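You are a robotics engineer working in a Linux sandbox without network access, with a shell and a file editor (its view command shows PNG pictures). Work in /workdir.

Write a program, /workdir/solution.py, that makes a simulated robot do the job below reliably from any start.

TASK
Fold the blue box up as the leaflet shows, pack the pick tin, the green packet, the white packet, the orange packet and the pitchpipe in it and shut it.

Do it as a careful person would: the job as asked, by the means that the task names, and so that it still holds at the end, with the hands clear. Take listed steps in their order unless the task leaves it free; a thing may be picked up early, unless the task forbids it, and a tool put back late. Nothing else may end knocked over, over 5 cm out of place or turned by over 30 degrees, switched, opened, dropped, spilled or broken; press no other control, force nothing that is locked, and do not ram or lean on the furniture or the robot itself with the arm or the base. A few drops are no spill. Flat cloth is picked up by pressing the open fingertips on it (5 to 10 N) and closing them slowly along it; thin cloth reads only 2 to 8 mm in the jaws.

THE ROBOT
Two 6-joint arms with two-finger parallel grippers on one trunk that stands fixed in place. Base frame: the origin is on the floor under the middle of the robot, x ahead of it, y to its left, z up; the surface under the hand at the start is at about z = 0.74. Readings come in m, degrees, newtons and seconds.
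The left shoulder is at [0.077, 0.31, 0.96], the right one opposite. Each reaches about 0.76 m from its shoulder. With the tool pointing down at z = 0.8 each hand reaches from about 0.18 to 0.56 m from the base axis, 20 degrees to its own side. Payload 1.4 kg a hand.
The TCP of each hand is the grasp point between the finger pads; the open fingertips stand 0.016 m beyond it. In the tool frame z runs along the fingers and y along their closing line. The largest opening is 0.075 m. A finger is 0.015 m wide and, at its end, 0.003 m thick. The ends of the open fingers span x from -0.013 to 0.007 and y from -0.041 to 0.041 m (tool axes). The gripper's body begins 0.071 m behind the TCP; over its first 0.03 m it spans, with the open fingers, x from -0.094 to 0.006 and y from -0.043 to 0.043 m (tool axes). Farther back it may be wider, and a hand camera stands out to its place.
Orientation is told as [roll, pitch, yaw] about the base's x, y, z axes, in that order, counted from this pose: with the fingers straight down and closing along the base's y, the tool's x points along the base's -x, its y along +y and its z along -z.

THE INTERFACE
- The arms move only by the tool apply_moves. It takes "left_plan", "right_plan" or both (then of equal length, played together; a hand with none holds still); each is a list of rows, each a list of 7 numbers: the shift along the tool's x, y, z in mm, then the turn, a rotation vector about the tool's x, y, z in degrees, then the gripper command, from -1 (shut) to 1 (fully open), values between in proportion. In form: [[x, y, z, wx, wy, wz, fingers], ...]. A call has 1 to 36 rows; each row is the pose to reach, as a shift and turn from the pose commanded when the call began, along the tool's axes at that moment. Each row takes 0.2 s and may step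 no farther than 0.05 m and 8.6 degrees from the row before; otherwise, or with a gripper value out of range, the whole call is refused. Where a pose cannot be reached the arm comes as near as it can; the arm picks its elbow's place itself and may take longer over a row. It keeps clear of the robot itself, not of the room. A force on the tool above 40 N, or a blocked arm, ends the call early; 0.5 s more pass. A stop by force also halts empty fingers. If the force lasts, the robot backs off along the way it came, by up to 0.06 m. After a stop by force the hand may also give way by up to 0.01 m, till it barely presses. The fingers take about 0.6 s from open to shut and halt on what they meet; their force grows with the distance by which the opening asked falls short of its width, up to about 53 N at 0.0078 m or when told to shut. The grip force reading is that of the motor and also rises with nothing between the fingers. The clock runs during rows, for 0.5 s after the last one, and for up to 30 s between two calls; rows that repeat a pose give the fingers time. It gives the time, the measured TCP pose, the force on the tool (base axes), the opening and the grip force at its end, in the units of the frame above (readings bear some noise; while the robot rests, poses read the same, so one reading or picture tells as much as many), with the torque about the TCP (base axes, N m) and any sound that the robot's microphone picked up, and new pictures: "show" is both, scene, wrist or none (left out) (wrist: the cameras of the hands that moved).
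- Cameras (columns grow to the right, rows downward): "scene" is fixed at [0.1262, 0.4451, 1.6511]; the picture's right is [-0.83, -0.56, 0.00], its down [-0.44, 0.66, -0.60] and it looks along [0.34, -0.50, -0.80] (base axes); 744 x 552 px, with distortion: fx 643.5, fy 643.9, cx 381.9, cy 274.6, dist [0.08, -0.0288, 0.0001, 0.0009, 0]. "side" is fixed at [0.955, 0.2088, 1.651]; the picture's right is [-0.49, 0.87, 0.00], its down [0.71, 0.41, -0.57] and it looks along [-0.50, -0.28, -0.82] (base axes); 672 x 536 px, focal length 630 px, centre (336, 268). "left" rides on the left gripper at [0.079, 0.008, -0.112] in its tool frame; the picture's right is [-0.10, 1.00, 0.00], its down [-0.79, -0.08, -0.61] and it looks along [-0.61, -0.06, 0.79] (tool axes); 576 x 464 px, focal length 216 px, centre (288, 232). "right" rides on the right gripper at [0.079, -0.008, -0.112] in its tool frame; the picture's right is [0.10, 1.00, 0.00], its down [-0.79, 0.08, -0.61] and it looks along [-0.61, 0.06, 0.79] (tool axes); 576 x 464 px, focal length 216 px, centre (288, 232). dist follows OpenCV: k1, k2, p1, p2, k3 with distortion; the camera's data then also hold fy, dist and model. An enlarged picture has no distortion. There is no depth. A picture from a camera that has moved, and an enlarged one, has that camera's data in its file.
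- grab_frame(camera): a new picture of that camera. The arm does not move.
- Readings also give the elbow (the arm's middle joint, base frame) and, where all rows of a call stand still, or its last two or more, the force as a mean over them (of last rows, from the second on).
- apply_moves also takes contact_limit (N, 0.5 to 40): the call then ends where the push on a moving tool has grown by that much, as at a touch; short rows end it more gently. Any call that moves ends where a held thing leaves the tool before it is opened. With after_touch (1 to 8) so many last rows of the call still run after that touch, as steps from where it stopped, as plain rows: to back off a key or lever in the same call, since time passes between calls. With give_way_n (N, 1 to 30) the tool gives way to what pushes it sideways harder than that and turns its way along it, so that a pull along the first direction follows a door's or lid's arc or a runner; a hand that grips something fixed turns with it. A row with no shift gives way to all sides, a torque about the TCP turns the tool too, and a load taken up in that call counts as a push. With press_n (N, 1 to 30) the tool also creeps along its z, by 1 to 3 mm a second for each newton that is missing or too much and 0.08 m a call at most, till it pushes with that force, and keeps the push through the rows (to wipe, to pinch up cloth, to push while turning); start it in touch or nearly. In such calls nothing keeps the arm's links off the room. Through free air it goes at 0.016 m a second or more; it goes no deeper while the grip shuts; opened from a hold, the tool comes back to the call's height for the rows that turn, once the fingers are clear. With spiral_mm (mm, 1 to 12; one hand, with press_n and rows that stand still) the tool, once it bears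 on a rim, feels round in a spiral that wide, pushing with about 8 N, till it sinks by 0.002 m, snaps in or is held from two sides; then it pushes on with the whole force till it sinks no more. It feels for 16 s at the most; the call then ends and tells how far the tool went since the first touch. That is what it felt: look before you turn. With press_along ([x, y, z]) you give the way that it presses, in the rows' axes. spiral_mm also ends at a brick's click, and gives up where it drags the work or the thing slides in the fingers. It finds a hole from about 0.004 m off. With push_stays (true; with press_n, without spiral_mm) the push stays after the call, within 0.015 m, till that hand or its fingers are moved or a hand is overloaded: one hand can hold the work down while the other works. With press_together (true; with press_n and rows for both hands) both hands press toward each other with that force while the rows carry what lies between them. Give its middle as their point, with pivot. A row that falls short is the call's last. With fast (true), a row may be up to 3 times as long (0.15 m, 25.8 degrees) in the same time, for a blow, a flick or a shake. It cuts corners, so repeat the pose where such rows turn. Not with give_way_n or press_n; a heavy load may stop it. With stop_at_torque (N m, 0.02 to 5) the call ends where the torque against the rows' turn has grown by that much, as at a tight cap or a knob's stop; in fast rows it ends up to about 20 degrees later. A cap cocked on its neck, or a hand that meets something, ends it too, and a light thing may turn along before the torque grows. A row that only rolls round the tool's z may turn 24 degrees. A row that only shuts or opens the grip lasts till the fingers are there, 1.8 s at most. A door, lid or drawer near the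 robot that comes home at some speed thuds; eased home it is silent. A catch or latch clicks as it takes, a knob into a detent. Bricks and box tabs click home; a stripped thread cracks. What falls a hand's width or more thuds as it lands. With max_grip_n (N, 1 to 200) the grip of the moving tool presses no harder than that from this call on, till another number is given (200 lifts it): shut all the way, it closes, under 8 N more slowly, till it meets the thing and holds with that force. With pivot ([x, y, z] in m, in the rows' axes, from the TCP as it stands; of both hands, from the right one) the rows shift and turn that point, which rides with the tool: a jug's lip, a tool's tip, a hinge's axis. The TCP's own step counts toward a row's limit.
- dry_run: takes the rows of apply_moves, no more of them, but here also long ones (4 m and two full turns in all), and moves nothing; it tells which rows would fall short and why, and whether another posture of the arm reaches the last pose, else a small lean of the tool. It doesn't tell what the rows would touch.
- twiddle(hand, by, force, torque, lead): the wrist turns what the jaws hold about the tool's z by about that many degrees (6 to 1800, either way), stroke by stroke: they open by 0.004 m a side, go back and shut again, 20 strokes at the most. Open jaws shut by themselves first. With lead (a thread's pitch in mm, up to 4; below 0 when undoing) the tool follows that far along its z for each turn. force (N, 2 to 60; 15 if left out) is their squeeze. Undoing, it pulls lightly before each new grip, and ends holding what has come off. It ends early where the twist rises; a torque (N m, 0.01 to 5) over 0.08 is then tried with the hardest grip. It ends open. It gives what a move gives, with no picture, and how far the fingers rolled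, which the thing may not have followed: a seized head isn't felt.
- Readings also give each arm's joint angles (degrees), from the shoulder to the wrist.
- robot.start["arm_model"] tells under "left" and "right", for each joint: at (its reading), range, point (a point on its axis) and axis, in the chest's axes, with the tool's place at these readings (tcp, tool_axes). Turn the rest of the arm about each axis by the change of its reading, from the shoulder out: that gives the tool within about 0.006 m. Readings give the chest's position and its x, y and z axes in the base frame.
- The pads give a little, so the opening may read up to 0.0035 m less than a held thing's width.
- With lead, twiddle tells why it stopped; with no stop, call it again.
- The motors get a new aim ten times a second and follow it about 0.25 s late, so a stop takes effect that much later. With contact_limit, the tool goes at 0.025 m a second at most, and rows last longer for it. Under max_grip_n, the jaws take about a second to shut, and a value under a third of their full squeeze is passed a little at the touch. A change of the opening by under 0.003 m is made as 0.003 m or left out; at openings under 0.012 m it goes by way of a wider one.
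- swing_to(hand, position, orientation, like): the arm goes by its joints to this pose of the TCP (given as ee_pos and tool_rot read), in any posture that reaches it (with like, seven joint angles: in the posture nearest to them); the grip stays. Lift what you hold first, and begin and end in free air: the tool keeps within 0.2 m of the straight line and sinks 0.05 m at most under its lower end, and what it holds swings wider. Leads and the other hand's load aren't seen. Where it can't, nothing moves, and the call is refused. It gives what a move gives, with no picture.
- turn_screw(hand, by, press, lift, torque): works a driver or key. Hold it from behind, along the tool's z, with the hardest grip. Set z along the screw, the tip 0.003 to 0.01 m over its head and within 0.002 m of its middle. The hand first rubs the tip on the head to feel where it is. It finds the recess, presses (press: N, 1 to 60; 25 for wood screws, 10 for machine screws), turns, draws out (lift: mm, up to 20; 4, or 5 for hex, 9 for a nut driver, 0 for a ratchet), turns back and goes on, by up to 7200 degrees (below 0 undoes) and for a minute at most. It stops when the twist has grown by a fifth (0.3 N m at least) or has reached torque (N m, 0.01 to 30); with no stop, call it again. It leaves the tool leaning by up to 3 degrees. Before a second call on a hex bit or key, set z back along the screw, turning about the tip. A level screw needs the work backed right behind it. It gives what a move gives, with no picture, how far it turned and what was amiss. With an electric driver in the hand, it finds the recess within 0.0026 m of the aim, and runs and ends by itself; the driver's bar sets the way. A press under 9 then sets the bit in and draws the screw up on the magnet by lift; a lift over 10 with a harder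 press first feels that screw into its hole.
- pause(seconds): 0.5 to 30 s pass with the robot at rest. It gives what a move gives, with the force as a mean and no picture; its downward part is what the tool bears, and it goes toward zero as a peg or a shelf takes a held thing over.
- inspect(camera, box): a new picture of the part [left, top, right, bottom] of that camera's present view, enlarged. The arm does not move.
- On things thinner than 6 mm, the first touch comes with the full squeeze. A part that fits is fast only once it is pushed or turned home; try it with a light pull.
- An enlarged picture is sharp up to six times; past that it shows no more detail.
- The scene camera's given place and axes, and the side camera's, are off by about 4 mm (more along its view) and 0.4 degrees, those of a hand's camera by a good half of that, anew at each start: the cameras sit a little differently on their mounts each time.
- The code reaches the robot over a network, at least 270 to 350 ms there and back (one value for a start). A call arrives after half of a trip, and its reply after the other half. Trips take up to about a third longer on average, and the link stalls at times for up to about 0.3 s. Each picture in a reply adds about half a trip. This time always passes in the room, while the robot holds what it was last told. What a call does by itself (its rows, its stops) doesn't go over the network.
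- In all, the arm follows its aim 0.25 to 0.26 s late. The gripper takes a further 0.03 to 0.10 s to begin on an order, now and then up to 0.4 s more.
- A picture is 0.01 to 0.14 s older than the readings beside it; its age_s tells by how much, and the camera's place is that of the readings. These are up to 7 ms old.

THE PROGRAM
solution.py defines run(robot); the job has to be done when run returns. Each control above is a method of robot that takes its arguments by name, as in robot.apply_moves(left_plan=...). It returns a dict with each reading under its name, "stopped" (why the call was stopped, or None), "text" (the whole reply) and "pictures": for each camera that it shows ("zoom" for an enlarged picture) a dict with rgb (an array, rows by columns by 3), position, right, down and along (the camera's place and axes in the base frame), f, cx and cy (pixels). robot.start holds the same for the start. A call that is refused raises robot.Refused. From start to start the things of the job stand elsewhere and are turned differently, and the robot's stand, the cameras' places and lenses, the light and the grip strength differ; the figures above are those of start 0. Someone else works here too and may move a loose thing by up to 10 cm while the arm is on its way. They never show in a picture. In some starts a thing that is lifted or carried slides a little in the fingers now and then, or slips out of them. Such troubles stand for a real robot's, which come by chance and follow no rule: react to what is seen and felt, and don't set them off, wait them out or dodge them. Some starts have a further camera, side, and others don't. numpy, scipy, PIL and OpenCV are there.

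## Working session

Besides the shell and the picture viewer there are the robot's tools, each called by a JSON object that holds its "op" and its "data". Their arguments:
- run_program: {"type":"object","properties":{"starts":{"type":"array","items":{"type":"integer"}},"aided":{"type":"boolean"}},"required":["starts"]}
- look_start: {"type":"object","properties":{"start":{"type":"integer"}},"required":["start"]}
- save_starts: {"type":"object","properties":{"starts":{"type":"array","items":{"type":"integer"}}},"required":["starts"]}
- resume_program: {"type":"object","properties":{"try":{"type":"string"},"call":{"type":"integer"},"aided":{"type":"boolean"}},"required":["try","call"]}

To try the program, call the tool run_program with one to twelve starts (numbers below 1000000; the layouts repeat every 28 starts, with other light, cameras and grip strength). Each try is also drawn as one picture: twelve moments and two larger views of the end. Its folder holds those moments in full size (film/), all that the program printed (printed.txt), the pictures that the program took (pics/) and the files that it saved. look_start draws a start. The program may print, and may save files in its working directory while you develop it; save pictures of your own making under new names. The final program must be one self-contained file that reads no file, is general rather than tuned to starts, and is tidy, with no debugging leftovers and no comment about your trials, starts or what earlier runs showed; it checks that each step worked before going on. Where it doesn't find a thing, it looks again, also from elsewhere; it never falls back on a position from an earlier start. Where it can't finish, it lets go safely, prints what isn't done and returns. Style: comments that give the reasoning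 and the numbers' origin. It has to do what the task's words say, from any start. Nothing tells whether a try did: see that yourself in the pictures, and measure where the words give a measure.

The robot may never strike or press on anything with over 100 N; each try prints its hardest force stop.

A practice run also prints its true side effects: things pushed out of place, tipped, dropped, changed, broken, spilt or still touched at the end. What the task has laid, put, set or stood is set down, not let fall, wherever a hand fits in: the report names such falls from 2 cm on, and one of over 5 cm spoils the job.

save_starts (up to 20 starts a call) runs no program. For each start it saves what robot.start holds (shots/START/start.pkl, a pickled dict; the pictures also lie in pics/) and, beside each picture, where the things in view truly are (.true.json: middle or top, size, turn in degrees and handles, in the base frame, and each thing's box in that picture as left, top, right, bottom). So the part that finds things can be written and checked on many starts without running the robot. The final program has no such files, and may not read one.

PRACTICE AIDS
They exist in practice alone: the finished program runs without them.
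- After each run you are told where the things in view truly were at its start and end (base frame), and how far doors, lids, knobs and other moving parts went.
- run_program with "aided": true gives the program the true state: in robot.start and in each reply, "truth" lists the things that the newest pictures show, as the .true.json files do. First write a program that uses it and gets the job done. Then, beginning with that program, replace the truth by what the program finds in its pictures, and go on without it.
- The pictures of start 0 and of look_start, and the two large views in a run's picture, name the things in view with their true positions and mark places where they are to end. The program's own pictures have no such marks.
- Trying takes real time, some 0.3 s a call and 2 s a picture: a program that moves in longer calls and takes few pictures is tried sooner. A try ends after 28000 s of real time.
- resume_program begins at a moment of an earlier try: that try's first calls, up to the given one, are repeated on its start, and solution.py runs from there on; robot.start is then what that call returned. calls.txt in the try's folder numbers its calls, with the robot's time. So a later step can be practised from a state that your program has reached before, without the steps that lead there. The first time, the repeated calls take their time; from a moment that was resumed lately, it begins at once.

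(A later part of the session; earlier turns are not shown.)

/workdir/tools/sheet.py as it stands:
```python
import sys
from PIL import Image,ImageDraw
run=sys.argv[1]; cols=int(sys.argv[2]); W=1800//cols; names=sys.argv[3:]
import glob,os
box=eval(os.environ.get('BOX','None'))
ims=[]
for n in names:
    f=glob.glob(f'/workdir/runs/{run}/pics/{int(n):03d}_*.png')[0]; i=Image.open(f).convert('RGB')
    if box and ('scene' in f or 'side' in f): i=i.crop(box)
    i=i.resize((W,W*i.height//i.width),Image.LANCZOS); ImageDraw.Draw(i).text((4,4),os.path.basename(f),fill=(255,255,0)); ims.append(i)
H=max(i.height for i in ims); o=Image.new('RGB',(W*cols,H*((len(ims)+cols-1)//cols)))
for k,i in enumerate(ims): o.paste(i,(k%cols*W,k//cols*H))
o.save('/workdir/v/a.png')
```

View /workdir/v/a.png

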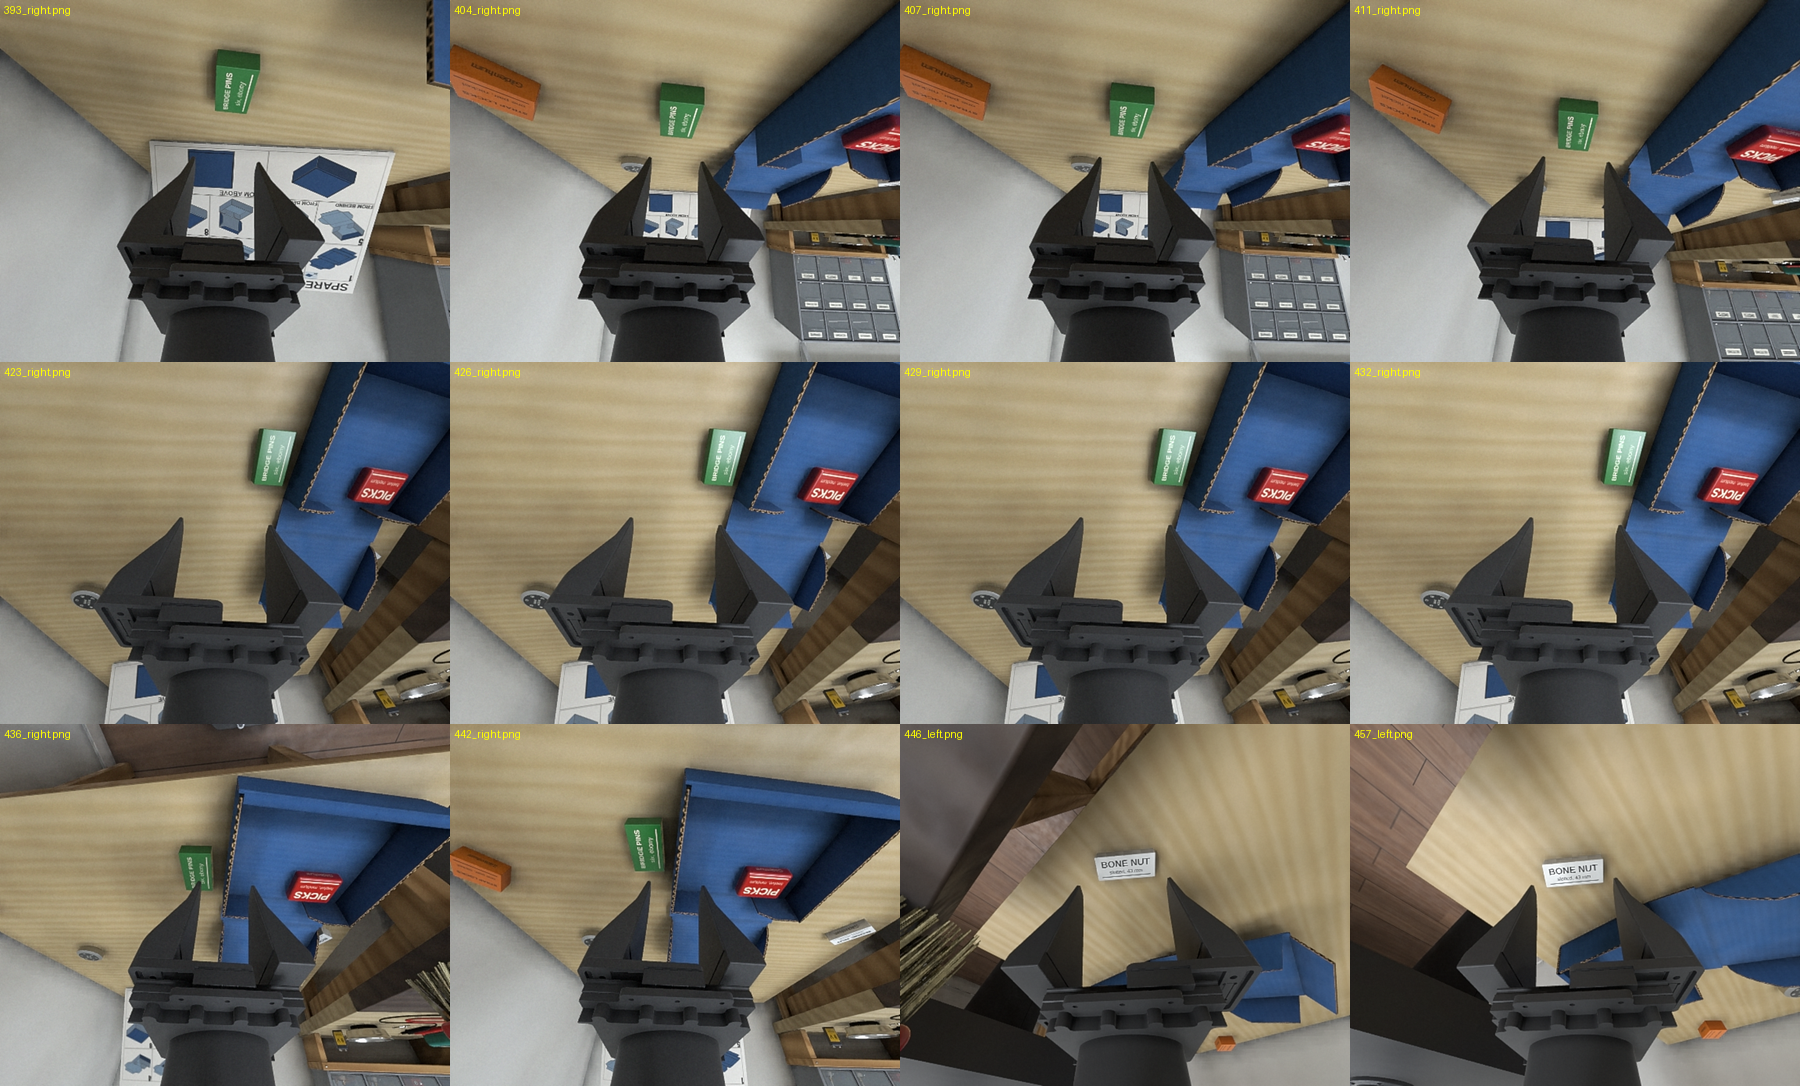

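```bash
cd /workdir && sed -n '/def has_moved/,/def look_into/p' src/50_place.py | head -60; sed -n '/^def find_thing/,/^class\|^def [a-z_]*(/p' src/30_vision.py | head -90; grep -n "^def \|^class \|    def " src/30_vision.py
```

```text
    def has_moved(self, thing, views):
        """Whether a thing is found elsewhere, after a picture has shown bare wood in its place. Views
        flatter than 37 degrees don't count: their errors are drawn out far along the table."""
        def shows_wood(view):  # and not the bench or the brush's bristles, which have the same hue
            sight = np.linspace([*before[:3, 3], 0.01], [*view.pose[:3, 3], 0.01], 60)
            return (distances([(self.table, *block) for block in ROOM[1:]], sight).min() > 0
                    and sample(view.shows('wood'), view.project(core)).mean() > 0.5)

        before = self.places[thing]
        views = [v for v in views if v.joints is None or unit(v.pose[:3, 3] - before[:3, 3])[2] > 0.6]
        core = apply(before, thing.footprint(-8) + [0, 0, thing.size[2] * MM])[None]
        if (not any(map(shows_wood, views))
                or fit_thing(views, thing, before[:3, 3], 0.008, [heading(before)])[1].max() > 0.6):
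            return False
        if self.find(thing, views, 0.13) and gap(before, self.places[thing])[0] > 0.025:
            return True
        self.places[thing] = before  # so little is within the errors, and left to the close look
        return False

    def locate(self, thing, hand):
        """Look at a thing from where the hand is; if it is not there, look all over the table."""
        if thing in self.places:
            views = self.look_in(hand) if self.in_box(thing) else self.eyes.views([hand])
            if any(self.find(thing, views, span, close=True) for span in (0.02, 0.15)):
                return
        views = self.look_in(hand)
        for x, y, yaw, least in ((0.1, 0.16, -20, 0.8), (0.08, 0.2, 15, 0.8), (0.22, 0.17, 0, 0.6)):
            self.travel(self.table, **{h: Tip((x / MM, (0.35 + s * y) / MM, 190), (5, 0), s * yaw)
                                       for h, s in SIGN.items()})
            views += self.eyes.views(HANDS)
            if self.find(thing, views, close=True, least=least):
                return
        raise Trouble(f'the {thing.name} is not to be seen')

    def look_in(self, hand):
        """Views with a hand's camera right above the box's floor, where no wall hides anything."""
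        self.travel_alone(**{hand: Tip((28, SIGN[hand] * 8, 88), (5, SIGN[hand] * 5), width=OPEN)})
        for _ in range(3):
            views = self.eyes.views([hand])
            box = self.eyes.track(views, self.box, {})
            in_view, met = agreement(views[-1:], box)
            if met > 0.4 * in_view:  # else the hand was not quite where it was read
                self.move_box(box)
                break
        return views

    # ---- moving the things

    def has_room(self, hand, tips, margin, without=None, ease=0):
        """Whether a hand reaches all these (tip, frame) with this much room, while the other is parked."""
        blocks, other = self.blocks(without), OTHER[hand]
        parked = {other: np.r_[self.hands.needed_posture(other, self.parked[other], np.eye(4), 45), 0]}
        for tip, frame in tips:
            q = self.hands.posture(hand, tip, frame, ease)
            if q is None or self.hands.clearance({hand: np.r_[q, tip.width], **parked}, blocks).min() < margin:
                return False
        return True

    def grips(self, thing, frame, turns, nods):
        """The ways to take a thing that lies at this frame, with the hand turned and nodding so. In the
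def find_thing(views, thing, middle, span, ground, close, least):
    """A thing's frame, or None. `ground` tells the height at which it would lie at some points (nan
    where it can't). It has to score `least`: with `close`, only the hands' cameras measure it."""
    spot, plan = Plan(middle, 0.055, 0.004), Plan(middle, span + 0.055, 0.004, TABLE + 0.012)
    ring = np.linalg.norm(spot.points[..., :2] - spot.middle, axis=-1)
    core, around = ring < 0.015, (ring > 0.038) & (ring < 0.052)
    weights = np.float32(core / core.sum() - around / around.sum())
    scores = np.array([cv2.filter2D(plan.picture(view, view.shows(thing.colour)), -1, weights)
                       for view in views])
    heights = ground(plan.points)
    possible = np.isfinite(heights) & (np.abs(plan.points[..., :2] - plan.middle).max(-1) <= span)
    total = (np.maximum(scores - 0.15, 0) ** 2).sum(0)
    total[plan.half, plan.half] += 0.05 * (span < 0.03)  # glare may have taken its colour
    total *= possible
    found = []
    for _ in range(5 if span > 0.2 else 3):
        at = np.unravel_index(total.argmax(), total.shape)
        if total[at] < 0.05:
            break
        ranked = [views[i] for i in np.argsort(-scores[:, at[0], at[1]])]
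        best = [view for view in ranked if view.joints is not None or not close][:4]
        frame, fits = fit_thing(best, thing, [*plan.points[at][:2], heights[at]], 0.02, range(0, 180, 6))
        if fits.max() > least:
            found.append((fits.max() ** 3 * total[at], frame))
        total[np.linalg.norm(plan.points - plan.points[at], axis=-1) < 0.04] = 0
    return max(found, key=lambda pair: pair[0])[1] if found else None


# --------------------------------------------------------------------------- the box's rims

def first_hit(to_camera, rays):
14:class View:
17:    def __init__(self, picture, camera):
46:    def shows(self, *colours):
50:    def pixels(self, local):
62:    def project(self, points):
65:    def rays(self, pixels):
73:    def shadow(self, points, level):
78:    def within(self, pixels, margin):
83:def sample(image, pixels):
91:class Plan:
94:    def __init__(self, middle, half, cell, level=TABLE):
99:    def points(self):
104:    def picture(self, view, image):
107:    def draw(self, outlines):
114:    def mean(self, within, without=()):
120:def match(views, image, stencil, size, middle, span, cell, yaws, level=TABLE):
140:def find_table(views):
142:    def stencil(plan, view, frame):
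143:        def bands(near, far):
148:    def image(view):  # the blank may overhang the edge, so blue tells nothing
156:def find_box(views, box, span, turn):
158:    def stencil(plan, view, frame):
161:    def image(view):  # an arm may hide part of it, so grey tells nothing
170:def fit_thing(views, thing, middle, span, yaws):
175:    def stencil(plan, view, frame):
176:        def outline(margin, *heights):
182:    def image(view):  # the print is grey, or blurs into other hues, so it is closed over
192:def find_thing(views, thing, middle, span, ground, close, least):
222:def first_hit(to_camera, rays):
238:def visible_rims(view, poses, only):
265:def find_rims(view, pixels, normals, reach):
286:def agreement(views, box, only=tuple(PANELS)):
296:def creased(box, name, angle):
301:def open_cells(view, box, moving):
314:def seek_creases(views, box, ranges):
317:    def merit(box, panels):
335:class Eyes:
338:    def __init__(self, robot, hands):
343:    def forget(self):
352:    def learn(self, change, covariance):
359:    def feel(self, hand, height):
369:    def views(self, hands):
372:    def view(self, camera):
380:    def place(self, view, mount=0.0, offset=0.0):
391:    def fit(self, views, box, play, reaches, learn=False):
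410:        def value(key):
413:        def moved():
435:                def by_turns(points, axes):
438:                def by_motion(t):
468:    def track(self, views, box, ranges):
```

```bash
cd /workdir && python3 tools/sheet.py 109_start511 4 392 403 406 410 422 431 435 441 391 405 409 421; sed -n 335,480p src/30_vision.py
```

```text
class Eyes:
    """Takes pictures, and fits the box to them, and with it the errors of cameras and joints."""

    def __init__(self, robot, hands):
        self.robot, self.hands = robot, hands
        self.fixed = [name for name in ('side', 'scene') if name in robot.start['pictures']]
        self.forget()

    def forget(self):
        """Start the errors (mm, degrees) anew, with the spreads that the robot's data sheet tells."""
        spreads = {name: (4, 4, 7, 0.5, 0.5, 0.5) for name in self.fixed}
        for hand in HANDS:
            spreads.update({hand: (2.5, 2.5, 4.5, 0.25, 0.25, 0.25), (hand, 'joints'): (2.5,) * 6})
        self.errors = {key: np.zeros(6) for key in spreads}
        self.covariance = np.diag(np.ravel(list(spreads.values())) ** 2)
        self.hands.offset = {hand: self.errors[hand, 'joints'] for hand in HANDS}

    def learn(self, change, covariance):
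        for error, more in zip(self.errors.values(), change.reshape(-1, 6)):
            error += more
        # The arms sag differently in each posture, so their offsets never count as quite known.
        drift = [0.1 if isinstance(key, tuple) else 0 for key in self.errors]
        self.covariance = covariance + np.diag(np.repeat(drift, 6) ** 2)

    def feel(self, hand, height):
        """Learn from shut fingers that rest at a known height. Pictures alone hardly tell a camera
        that sits too high on its hand from a hand that is too high."""
        tool, points, axes = self.hands.links(hand)
        tip = min(apply(tool @ TIP, rectangle(-6, 6, -2.5, 2.5) * MM), key=lambda corner: corner[2])
        rise = np.radians(np.cross(axes, tip - points)[:, 2]) / MM
        row = np.ravel([rise * (key == (hand, 'joints')) for key in self.errors])
        gain = self.covariance @ row / (row @ self.covariance @ row + 0.5)
        self.learn(gain * (height - tip[2]) / MM, self.covariance - np.outer(gain, row @ self.covariance))

    def views(self, hands):
        return [self.view(camera) for camera in (*self.fixed, *hands)]

    def view(self, camera):
        view = View(self.robot.grab_frame(camera=camera)['pictures'][camera], camera)
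        if camera in HANDS:
            view.seat = inverse(read_pose(self.hands.reply, camera)) @ view.pose
            view.joints = self.hands.joints(camera)
        self.place(view)
        return view

    def place(self, view, mount=0.0, offset=0.0):
        """Give a view its true pose. Returns its arm's joint axes as (points, directions)."""
        mount = self.errors[view.camera] + mount
        view.pose = view.seat @ pose(mount[:3] * MM, rot_vec(mount[3:]))
        if view.joints is None:
            return None
        q = view.joints + self.hands.offset[view.camera] + offset
        tool, *axes = self.hands.chain[view.camera].forward(q)
        view.pose = tool @ view.pose
        return axes

    def fit(self, views, box, play, reaches, learn=False):
        """The box that fits the rims best, by least squares with each unknown's spread as a prior.

        The unknowns, in mm and degrees: the box's place, its creases (`play` gives their spreads),
        a small error of each view's own and, to `learn` them, the cameras' mounts and the joints'
        offsets. The rims are sought anew for each of the `reaches` (mm)."""
        spread = {'box': [30, 30, 10], 'creases': [play.get(name, 1e-3) for name in PANELS]}
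        for i, view in enumerate(views):
            spread[i] = np.repeat((0.4, 0.03) if view.joints is None else (0.8, 0.25), 3)
        prior = np.diag(np.concatenate(list(spread.values())) ** -2.0)
        own = len(prior)
        if learn:
            prior = block_diag(prior, np.linalg.inv(self.covariance))
            spread.update(self.errors)
        ends = np.cumsum([0] + [len(s) for s in spread.values()])
        column = {key: slice(a, b) for key, a, b in zip(spread, ends, ends[1:])}
        x, information = np.zeros(len(prior)), prior
        hangs = np.array([[n in carried_by(crease) for crease in PANELS] for n in PANELS])

        def value(key):
            return x[column[key]] if key in column else 0.0

        def moved():
            dx, dy, turn = value('box')
            angles = {n: box.angles.get(n, 0.0) + d for n, d in zip(PANELS, value('creases'))}
            return Box(box.frame @ pose((dx * MM, dy * MM, 0), rot_z(turn)), angles)

        for reach in reaches:
            now, rows, misses, scales = moved(), [], [], []
            poses = now.poses()
            creases = ([apply(t, PANELS[n].point) for n, t in poses.items()],
                       [t[:3, :3] @ PANELS[n].axis for n, t in poses.items()])
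            for i, view in enumerate(views):
                arm = self.place(view, value(i) + value(view.camera), value((view.camera, 'joints')))
                index, local, pixels, normals = visible_rims(view, poses, PANELS)
                if len(index) < 10:
                    continue
                span = max(2, round(reach * MM * view.focal[0] / np.median(local[:, 2])))
                miss, found, _ = find_rims(view, pixels, normals, span)
                # How far a rim's image moves along its normal for each m that its point moves.
                across = normals * view.focal / local[:, 2:]
                pull = np.c_[across, -(across * local[:, :2]).sum(1) / local[:, 2]] @ view.pose[:3, :3].T
                moment = np.cross(apply(view.pose, local), pull)

                def by_turns(points, axes):
                    return np.radians(moment @ np.transpose(axes) + pull @ np.cross(points, axes).T)

                def by_motion(t):
                    return np.c_[pull @ t[:3, :3] * MM, by_turns([t[:3, 3]] * 3, t[:3, :3].T)]

                jac = np.zeros((len(index), len(x)))
                jac[:, column['box']] = by_motion(now.frame)[:, [0, 1, 5]]
                jac[:, column['creases']] = by_turns(*creases) * hangs[index]
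                jac[:, column[i]] = -by_motion(view.pose)
                if learn:
                    jac[:, column[view.camera]] = jac[:, column[i]]
                    if arm:
                        jac[:, column[view.camera, 'joints']] = -by_turns(*arm)
                rows.append(jac[found])
                misses.append(miss[found])
                scales.append(np.full(found.sum(), 0.3 + span / 4))
            if not rows:
                break
            jac, miss, scale = map(np.concatenate, (rows, misses, scales))
            step = np.zeros(len(x))
            for _ in range(4):
                # Neighbouring points share their errors, so each counts as if 2 px were its noise.
                weight = 0.25 / (1 + ((miss - jac @ step) / scale) ** 2)
                information = (jac.T * weight) @ jac + prior
                step = np.linalg.solve(information, jac.T @ (weight * miss) - prior @ x)
            x += step
        if learn:
            self.learn(x[own:], np.linalg.inv(information)[own:, own:])
        for i, view in enumerate(views):
            self.place(view, value(i))
        return moved()

    def track(self, views, box, ranges):
        """The box after small moves, and with the creases in `ranges` anywhere within those."""
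        play = {name: 4 for name in PANELS if abs(box.angles.get(name, 0)) > 3}
        box = self.fit(views, box, play, (10, 5))
        if ranges:
            found = [seek_creases(views, box, ranges)]
            if found[0][1] < 0.7:  # the first search took the last crease to be where it should
                name, (low, high) = list(ranges.items())[-1]
                found += [seek_creases(views, creased(box, name, a), ranges) for a in np.arange(low, high, 15)]
            box = max(found, key=lambda result: result[0])[2]
        return self.fit(views, box, {**play, **dict.fromkeys(ranges, 8)}, (5, 3, 2))
```

View /workdir/v/a.png

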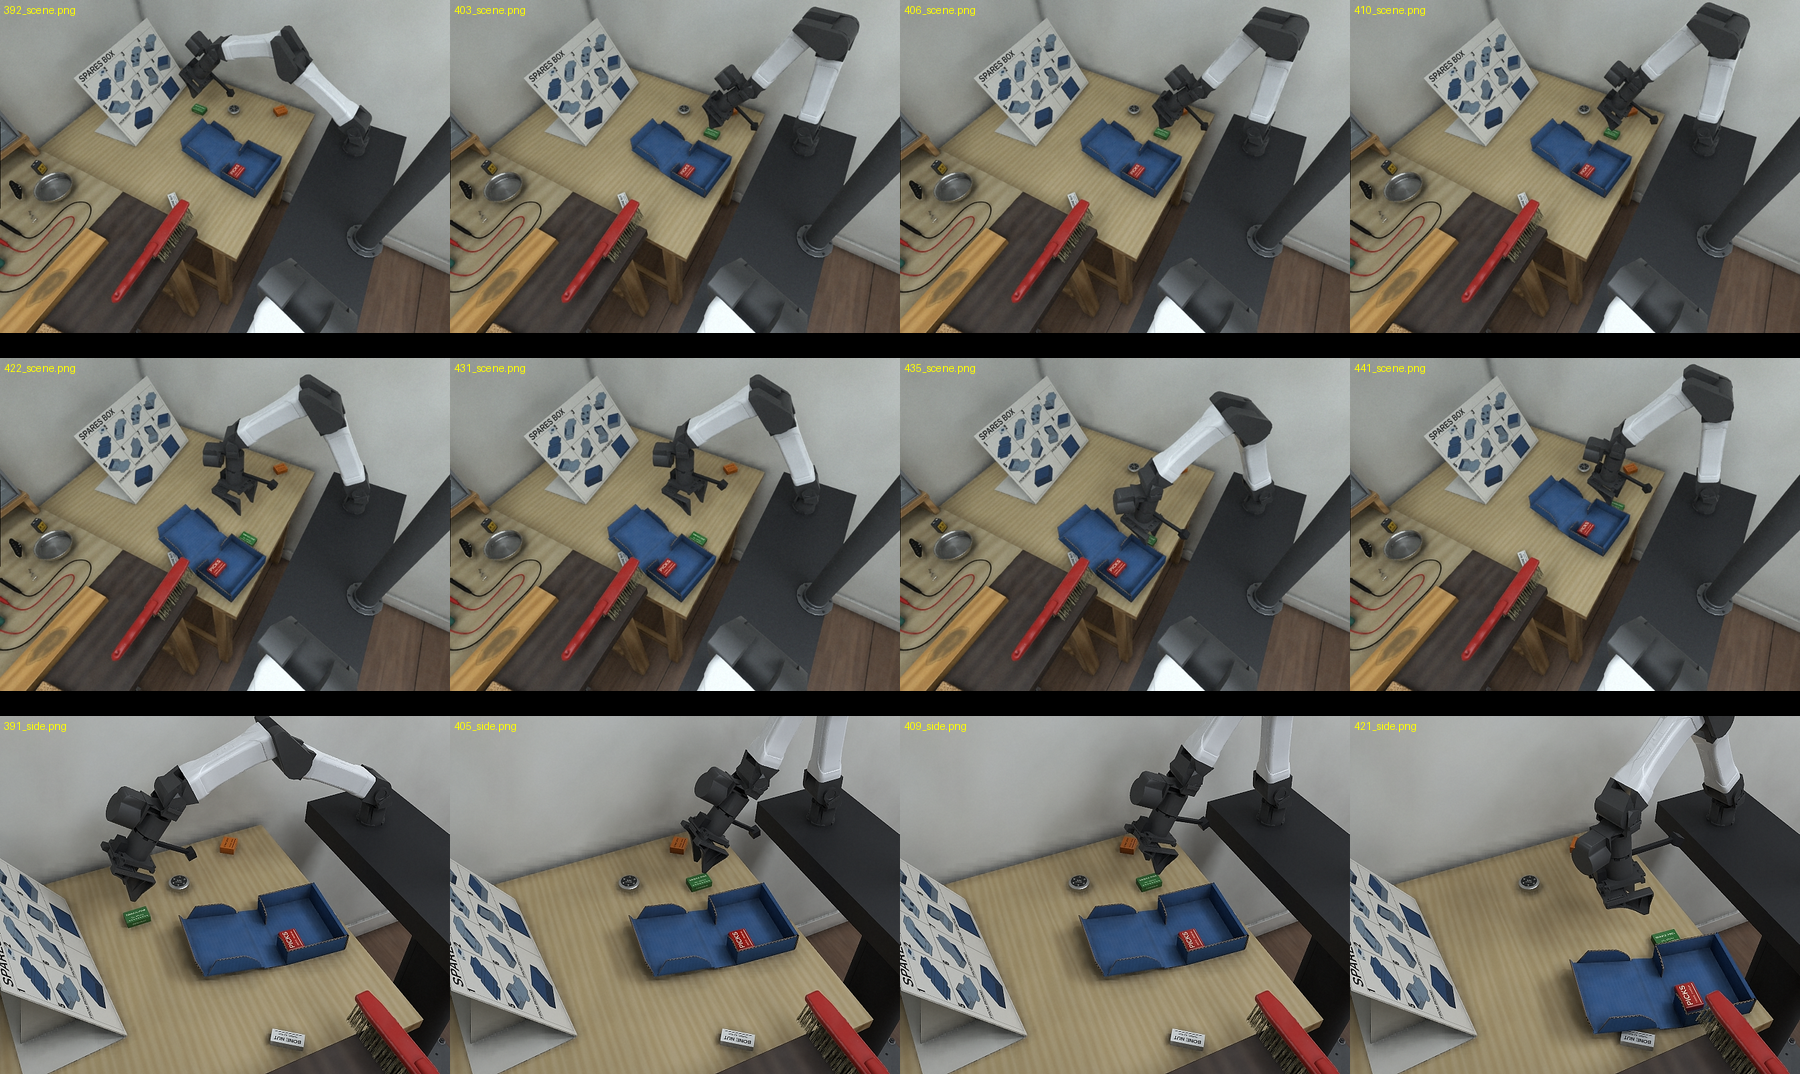

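```bash
cd /workdir && python3 tools/sheet.py 109_start511 4 548 549 550 551 557 558 559 560 563 564 565 566 571 572 573 574
```

```text
(no output)
```

View /workdir/v/a.png

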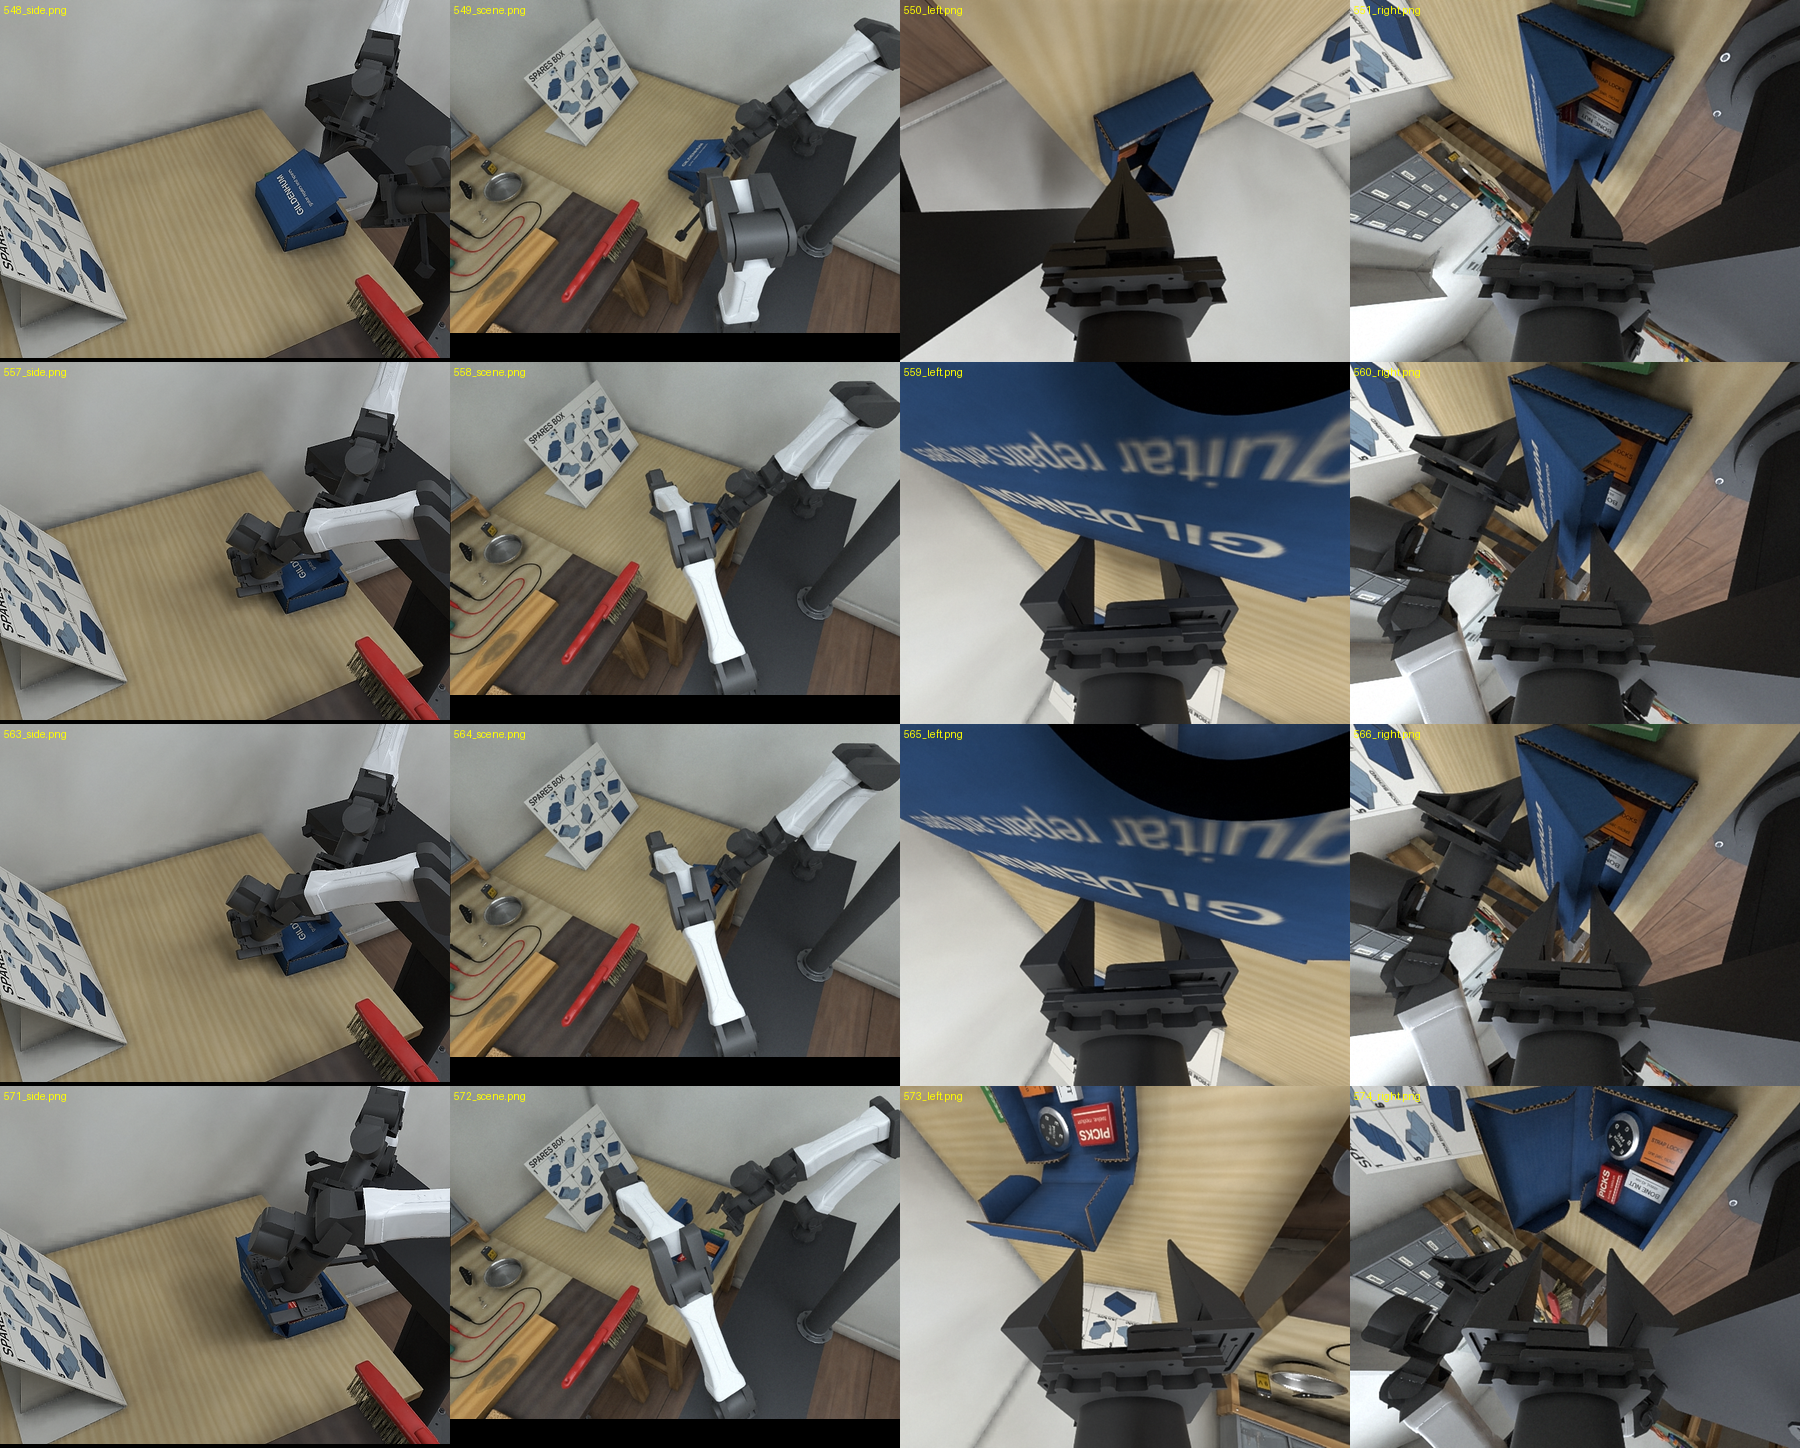

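```bash
cd /workdir && python3 tools/sheet.py 109_start511 4 577 578 579 580 585 586 587 588 590 591 592 593 598 599 600 601
```

```text
(no output)
```

View /workdir/v/a.png

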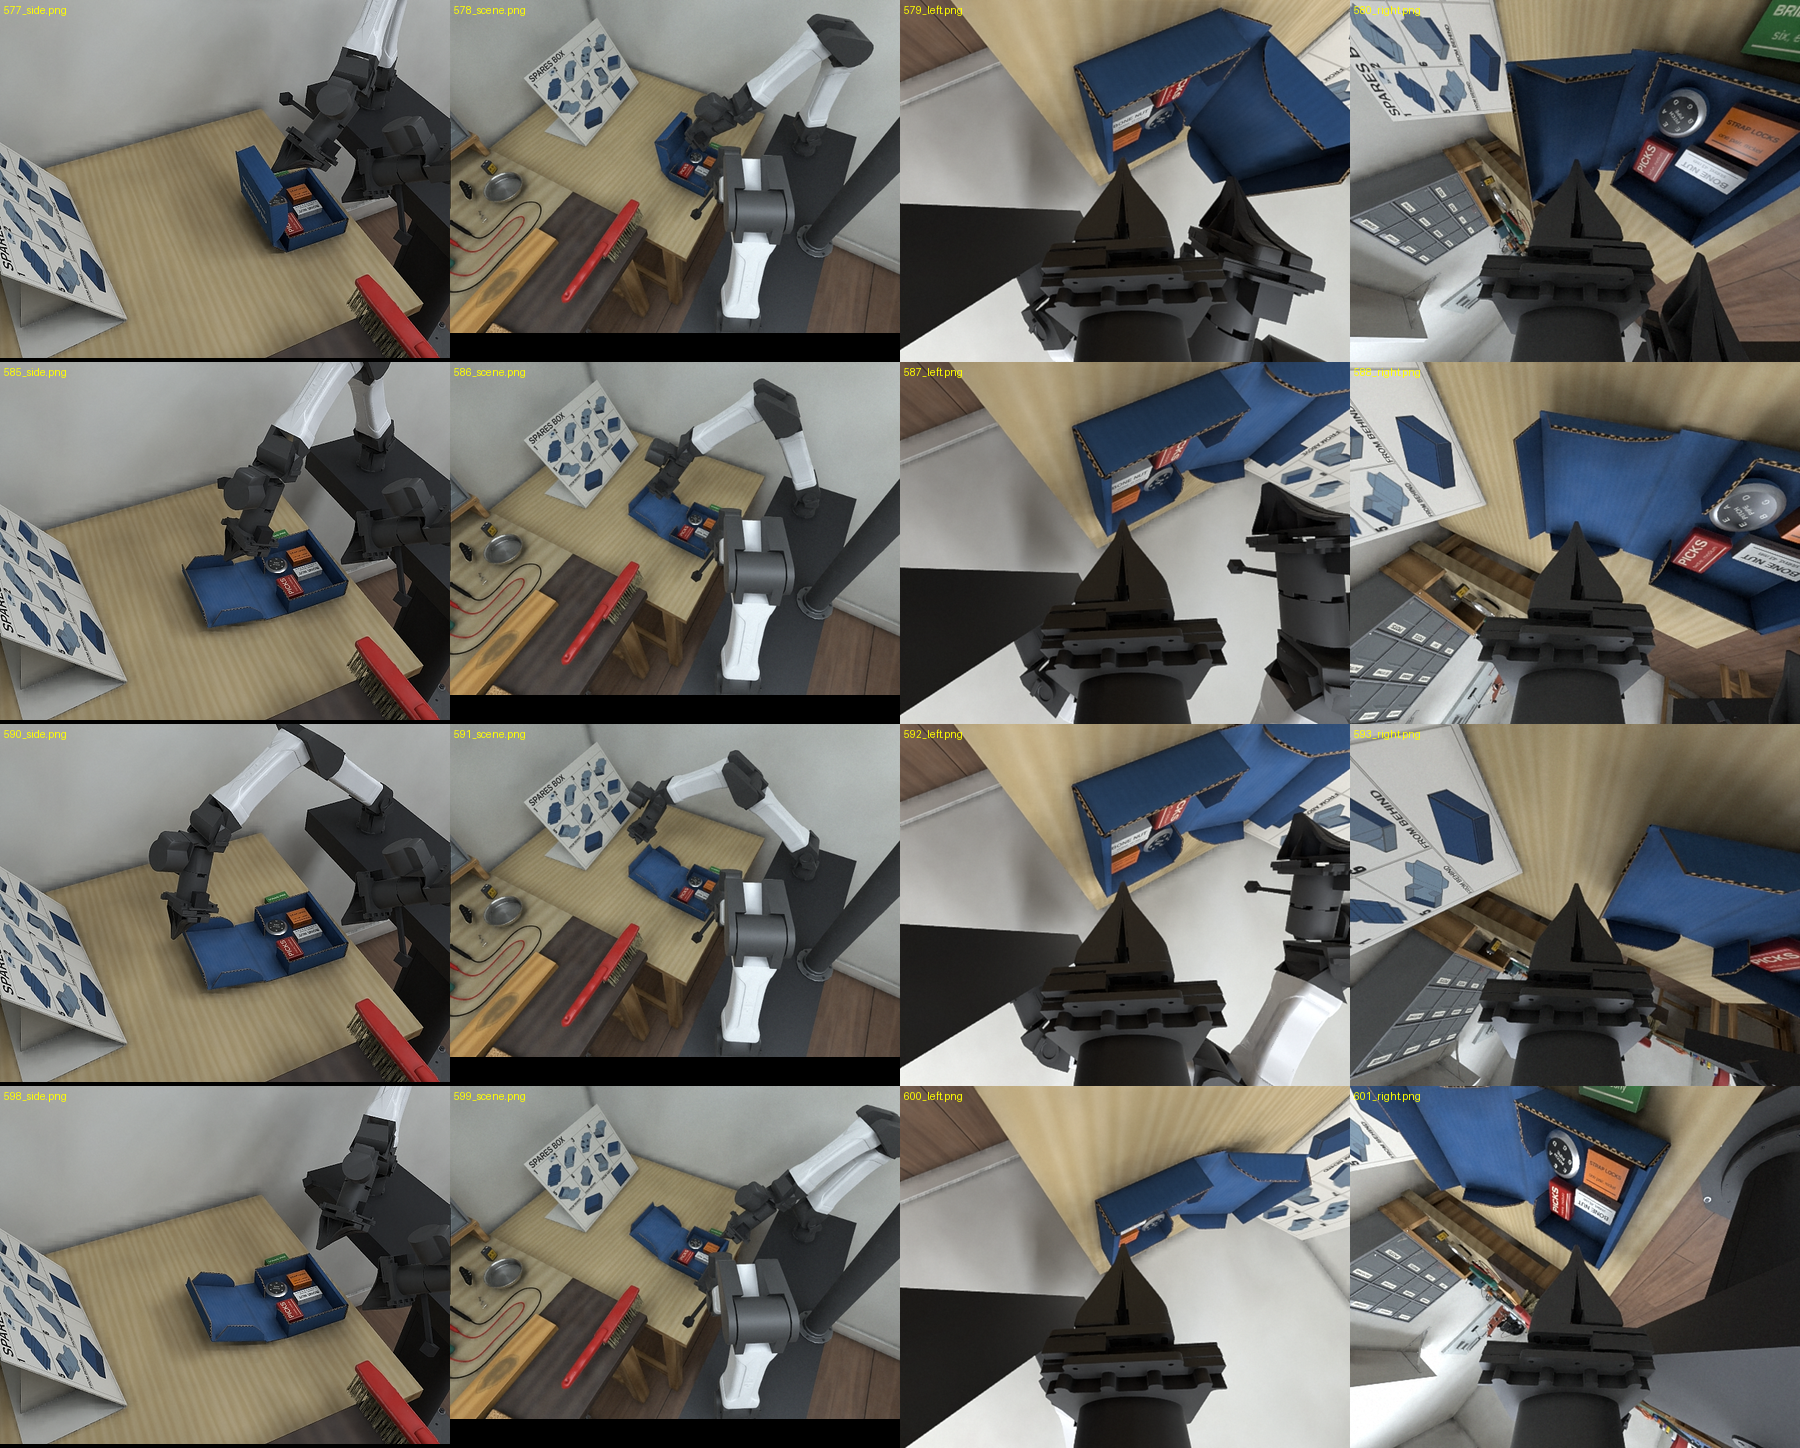

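```bash
cd /workdir && sed -n 220,333p src/30_vision.py; sed -n '/^class Box/,$p' src/20_box.py
```

```text
# --------------------------------------------------------------------------- the box's rims

def first_hit(to_camera, rays):
    """The index of the panel whose face each ray meets first (-1: none)."""
    depth, index = np.full(len(rays), np.inf), np.full(len(rays), -1)
    for i, (name, t) in enumerate(to_camera.items()):
        eye, d, outline = inverse(t)[:3, 3], rays @ t[:3, :3], PANELS[name].outline
        along = ((CARD * MM if eye[2] > 0 else 0.0) - eye[2]) / (d[:, 2] + 1e-12)
        xy = eye[:2] + along[:, None] * d[:, :2]
        hit = (along > 0) & (along < depth) & np.all((xy > outline.min(0)) & (xy < outline.max(0)), 1)
        if hit.any():
            hit[hit] = inside(outline, xy[hit])
        if name == 'floor':
            hit &= ~(inside(SLOTS[0], xy) | inside(SLOTS[1], xy))
        depth[hit], index[hit] = along[hit], i
    return index


def visible_rims(view, poses, only):
    """The points of some panels' rims at which the picture should turn from blue to something else.

    Gives each one's panel, its place in the camera's frame, its pixel and the outward direction."""
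    to_camera = {name: inverse(view.pose) @ t for name, t in poses.items()}
    parts = []
    for name in only:
        t, (rim, outward, cut) = to_camera[name], RIMS[name]
        up = np.array([0, 0, math.copysign(CARD / 2 * MM, inverse(t)[2, 3])])
        local = apply(t, rim + up)
        at = view.pixels(local)
        tangent = outward[:, [1, 0, 2]] * [1, -1, 0]
        normal = unit((view.pixels(apply(t, rim + up + MM * tangent)) - at)[:, ::-1] * [1, -1] + 1e-9)
        out = ((view.pixels(apply(t, rim + up + MM * outward)) - at) * normal).sum(1)
        normal *= np.sign(out)[:, None]
        # A cut edge is brown: where it is 2 px wide it shows even in front of another panel.
        brown = cut & (((view.pixels(apply(t, rim - up)) - at) * normal).sum(1) > 2)
        keep = view.within(at, 4) & (local[:, 2] > 0.03) & (np.abs(out) > 0.12)
        index = np.full(len(rim), list(PANELS).index(name))
        parts.append([part[keep] for part in (index, local, at, normal, brown)])
    index, local, at, normal, brown = map(np.concatenate, zip(*parts))
    rays = view.rays(np.vstack([at + step * normal for step in (-1.2, 2, 4)]))
    own, near, far = first_hit(to_camera, rays).reshape(3, -1)
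    keep = (own == index) & (brown | ((near < 0) & (far < 0)))
    return index[keep], local[keep], at[keep], normal[keep]


def find_rims(view, pixels, normals, reach):
    """How far along each normal the blue ends (px), whether it does so within reach, and whether
    the place is in view at all."""
    if not len(pixels):
        return np.zeros(0), np.zeros(0, bool), np.zeros(0, bool)
    steps = np.arange(-reach - 2.5, reach + 2.51, 0.5)
    line = pixels[:, None] + steps[None, :, None] * normals[:, None]
    blue, hidden = sample(view.blueness, line), sample(view.hidden, line)
    offsets, before = steps[4:-4], blue[:, :-8]
    fall = blue[:, 2:-6] - blue[:, 6:-2]
    clear = np.maximum(hidden[:, 4:-4], hidden[:, 8:]) < 25
    good = (before > 0.09) & (fall > 0.35 * before) & clear
    good[:, 1:-1] &= (fall[:, 1:-1] >= fall[:, :-2]) & (fall[:, 1:-1] >= fall[:, 2:])
    good[:, [0, -1]] = False
    best = np.argmin(np.where(good, np.abs(offsets), 1e9), 1).clip(1, len(offsets) - 2)
    rows = np.arange(len(pixels))
    a, b, c = (fall[rows, best + k] for k in (-1, 0, 1))
    peak = np.clip(0.25 * (a - c) / np.minimum(a - 2 * b + c, -1e-6), -0.25, 0.25)
    return offsets[best] + peak, good[rows, best], clear[:, len(offsets) // 2]


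def agreement(views, box, only=tuple(PANELS)):
    """How many points of these panels' rims are in view, and how many of those are where told."""
    poses, in_view, met = box.poses(), 0, 0
    for view in views:
        _, _, pixels, normals = visible_rims(view, poses, only)
        _, found, clear = find_rims(view, pixels, normals, 1.5 if view.joints is None else 3)
        in_view, met = in_view + (found | clear).sum(), met + found.sum()
    return in_view, met


def creased(box, name, angle):
    """The box with one crease folded. The wall's top is too narrow to see, and goes with the inner wall."""
    return box.folded({name: angle, **({'top': 0.82 * angle} if name == 'inner' else {})})


def open_cells(view, box, moving):
    """Rays that pass the box 8 mm apart, beside those of its panels that are not `moving`, and for
    each whether it meets blue (1) or wood (-1)."""
    middle = apply(inverse(view.pose) @ box.frame, [0.05, 0, 0.03])
    spacing = max(3, round(0.008 * view.focal[0] / np.linalg.norm(middle)))
    votes = (view.shows('blue') - view.shows('wood'))[::spacing, ::spacing]
    rays = view.rays(spacing * np.argwhere(votes)[:, ::-1].astype(float))
    near = np.linalg.norm(np.cross(unit(rays), middle), axis=1) < 0.28
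    rays, votes = rays[near], votes[votes != 0][near]
    free = first_hit({n: inverse(view.pose) @ t for n, t in box.poses().items() if n not in moving}, rays) < 0
    return rays[free], votes[free]


def seek_creases(views, box, ranges):
    """Find one crease after the other within its range, by the rims and by the blue that its panels
    cover. Gives the merit of the result, the share of those rims that it explains, and the box."""
    def merit(box, panels):
        (in_view, met), poses = agreement(views, box, panels), box.poses()
        covered = sum(votes[first_hit({n: inverse(view.pose) @ poses[n] for n in moving}, rays) >= 0].sum()
                      for view, (rays, votes) in zip(views, cells))
        return met - 0.4 * in_view + covered, met / max(in_view, 1)

    moving = [n for n in PANELS if any(n in carried_by(name) for name in ranges)]
    cells = [open_cells(view, box, moving) for view in views]
    for name, (low, high) in ranges.items():
        # Steps that move the panel's far end by about 3 mm.
        far = max(np.abs((PANELS[n].outline - PANELS[name].point[:2]) @ PANELS[name].axis[[1, 0]]).max()
                  for n in carried_by(name))
        angles = np.arange(low, high + 0.1, max(1.5, 0.17 / far))
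        merits = [merit(creased(box, name, angle), carried_by(name))[0] for angle in angles]
        box = creased(box, name, angles[np.argmax(merits - 0.1 * np.abs(angles - box.angles.get(name, 0)))])
    return *merit(box, moving), box

class Box:
    """Where the box lies and how far each crease is folded."""
    frame: np.ndarray
    angles: dict

    def folded(self, angles):
        return Box(self.frame, {**self.angles, **angles})

    def poses(self):
        return {name: self.frame @ t for name, t in panel_poses(self.angles).items()}

    def outlines(self):
        return [apply(t, np.insert(PANELS[name].outline, 2, CARD / 2 * MM, axis=1))
                for name, t in self.poses().items()]

    def blocks(self):
        return [(t, [*PANELS[name].outline.min(0), 0], [*PANELS[name].outline.max(0), CARD * MM])
                for name, t in self.poses().items()]


# --------------------------------------------------------------------------- the things to pack

@dataclasses.dataclass(frozen=True)
class Thing:
    """Sizes in mm. Its frame lies under its middle, with x along its longer side."""
    name: str
    colour: str
    size: tuple
    slot: tuple  # its place on the box's floor: x, y and turn
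    bevel: float = 0.0  # with rounded edges, its outline is that of a thing this much lower
    round: bool = False

    def footprint(self, margin=0.0):
        x, y = self.size[0] / 2 + margin, self.size[1] / 2 + margin
        if self.round:
            return np.array([rot_z(a) @ [x, 0, 0] for a in range(0, 360, 15)]) * MM
        return rectangle(-x, x, -y, y) * MM

    def block(self, frame):
        x, y, z = np.array(self.size) * MM
        return frame, [-x / 2, -y / 2, 0], [x / 2, y / 2, z]


# The part of the floor (mm, low and high corner) that the flap, the wings and the ears leave free.
FREE_FLOOR = np.array([(-58.5, -76.5), (66.5, 76.5)])
# The slots make two rows. They leave 6 mm or more between the things and to that part's edge, and
# 17 mm for the fingers.
THINGS = [
    Thing('pick tin', 'red', (58, 42, 17), (38, 37, 90), 4.5),
    Thing('green packet', 'green', (56, 36, 18), (-22, 49, 0)),
    Thing('white packet', 'white', (62, 26, 17), (-21, 1, 0)),
    Thing('orange packet', 'orange', (48, 38, 20), (-26, -48, 0)),
    Thing('pitchpipe', 'black', (52, 52, 17), (33, -40, 0), 2.5, round=True),
]
```

```bash
cd /workdir && cat dev.sh; ./dev.sh "STOP=None; NOSIDE=lambda k:0"; tail -3 solution.py
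```

```text
#!/bin/bash
# dev.sh [python settings]
cd /workdir; (echo "import os; os.environ['OMP_NUM_THREADS']=os.environ['OPENBLAS_NUM_THREADS']='1'"; cat src/[1-9]*.py; echo "$1") > solution.py; python3 -m py_compile solution.py
        if step.__name__==STOP: break
    sys.stdout.write(res+'\n')
STOP=None; NOSIDE=lambda k:0
```

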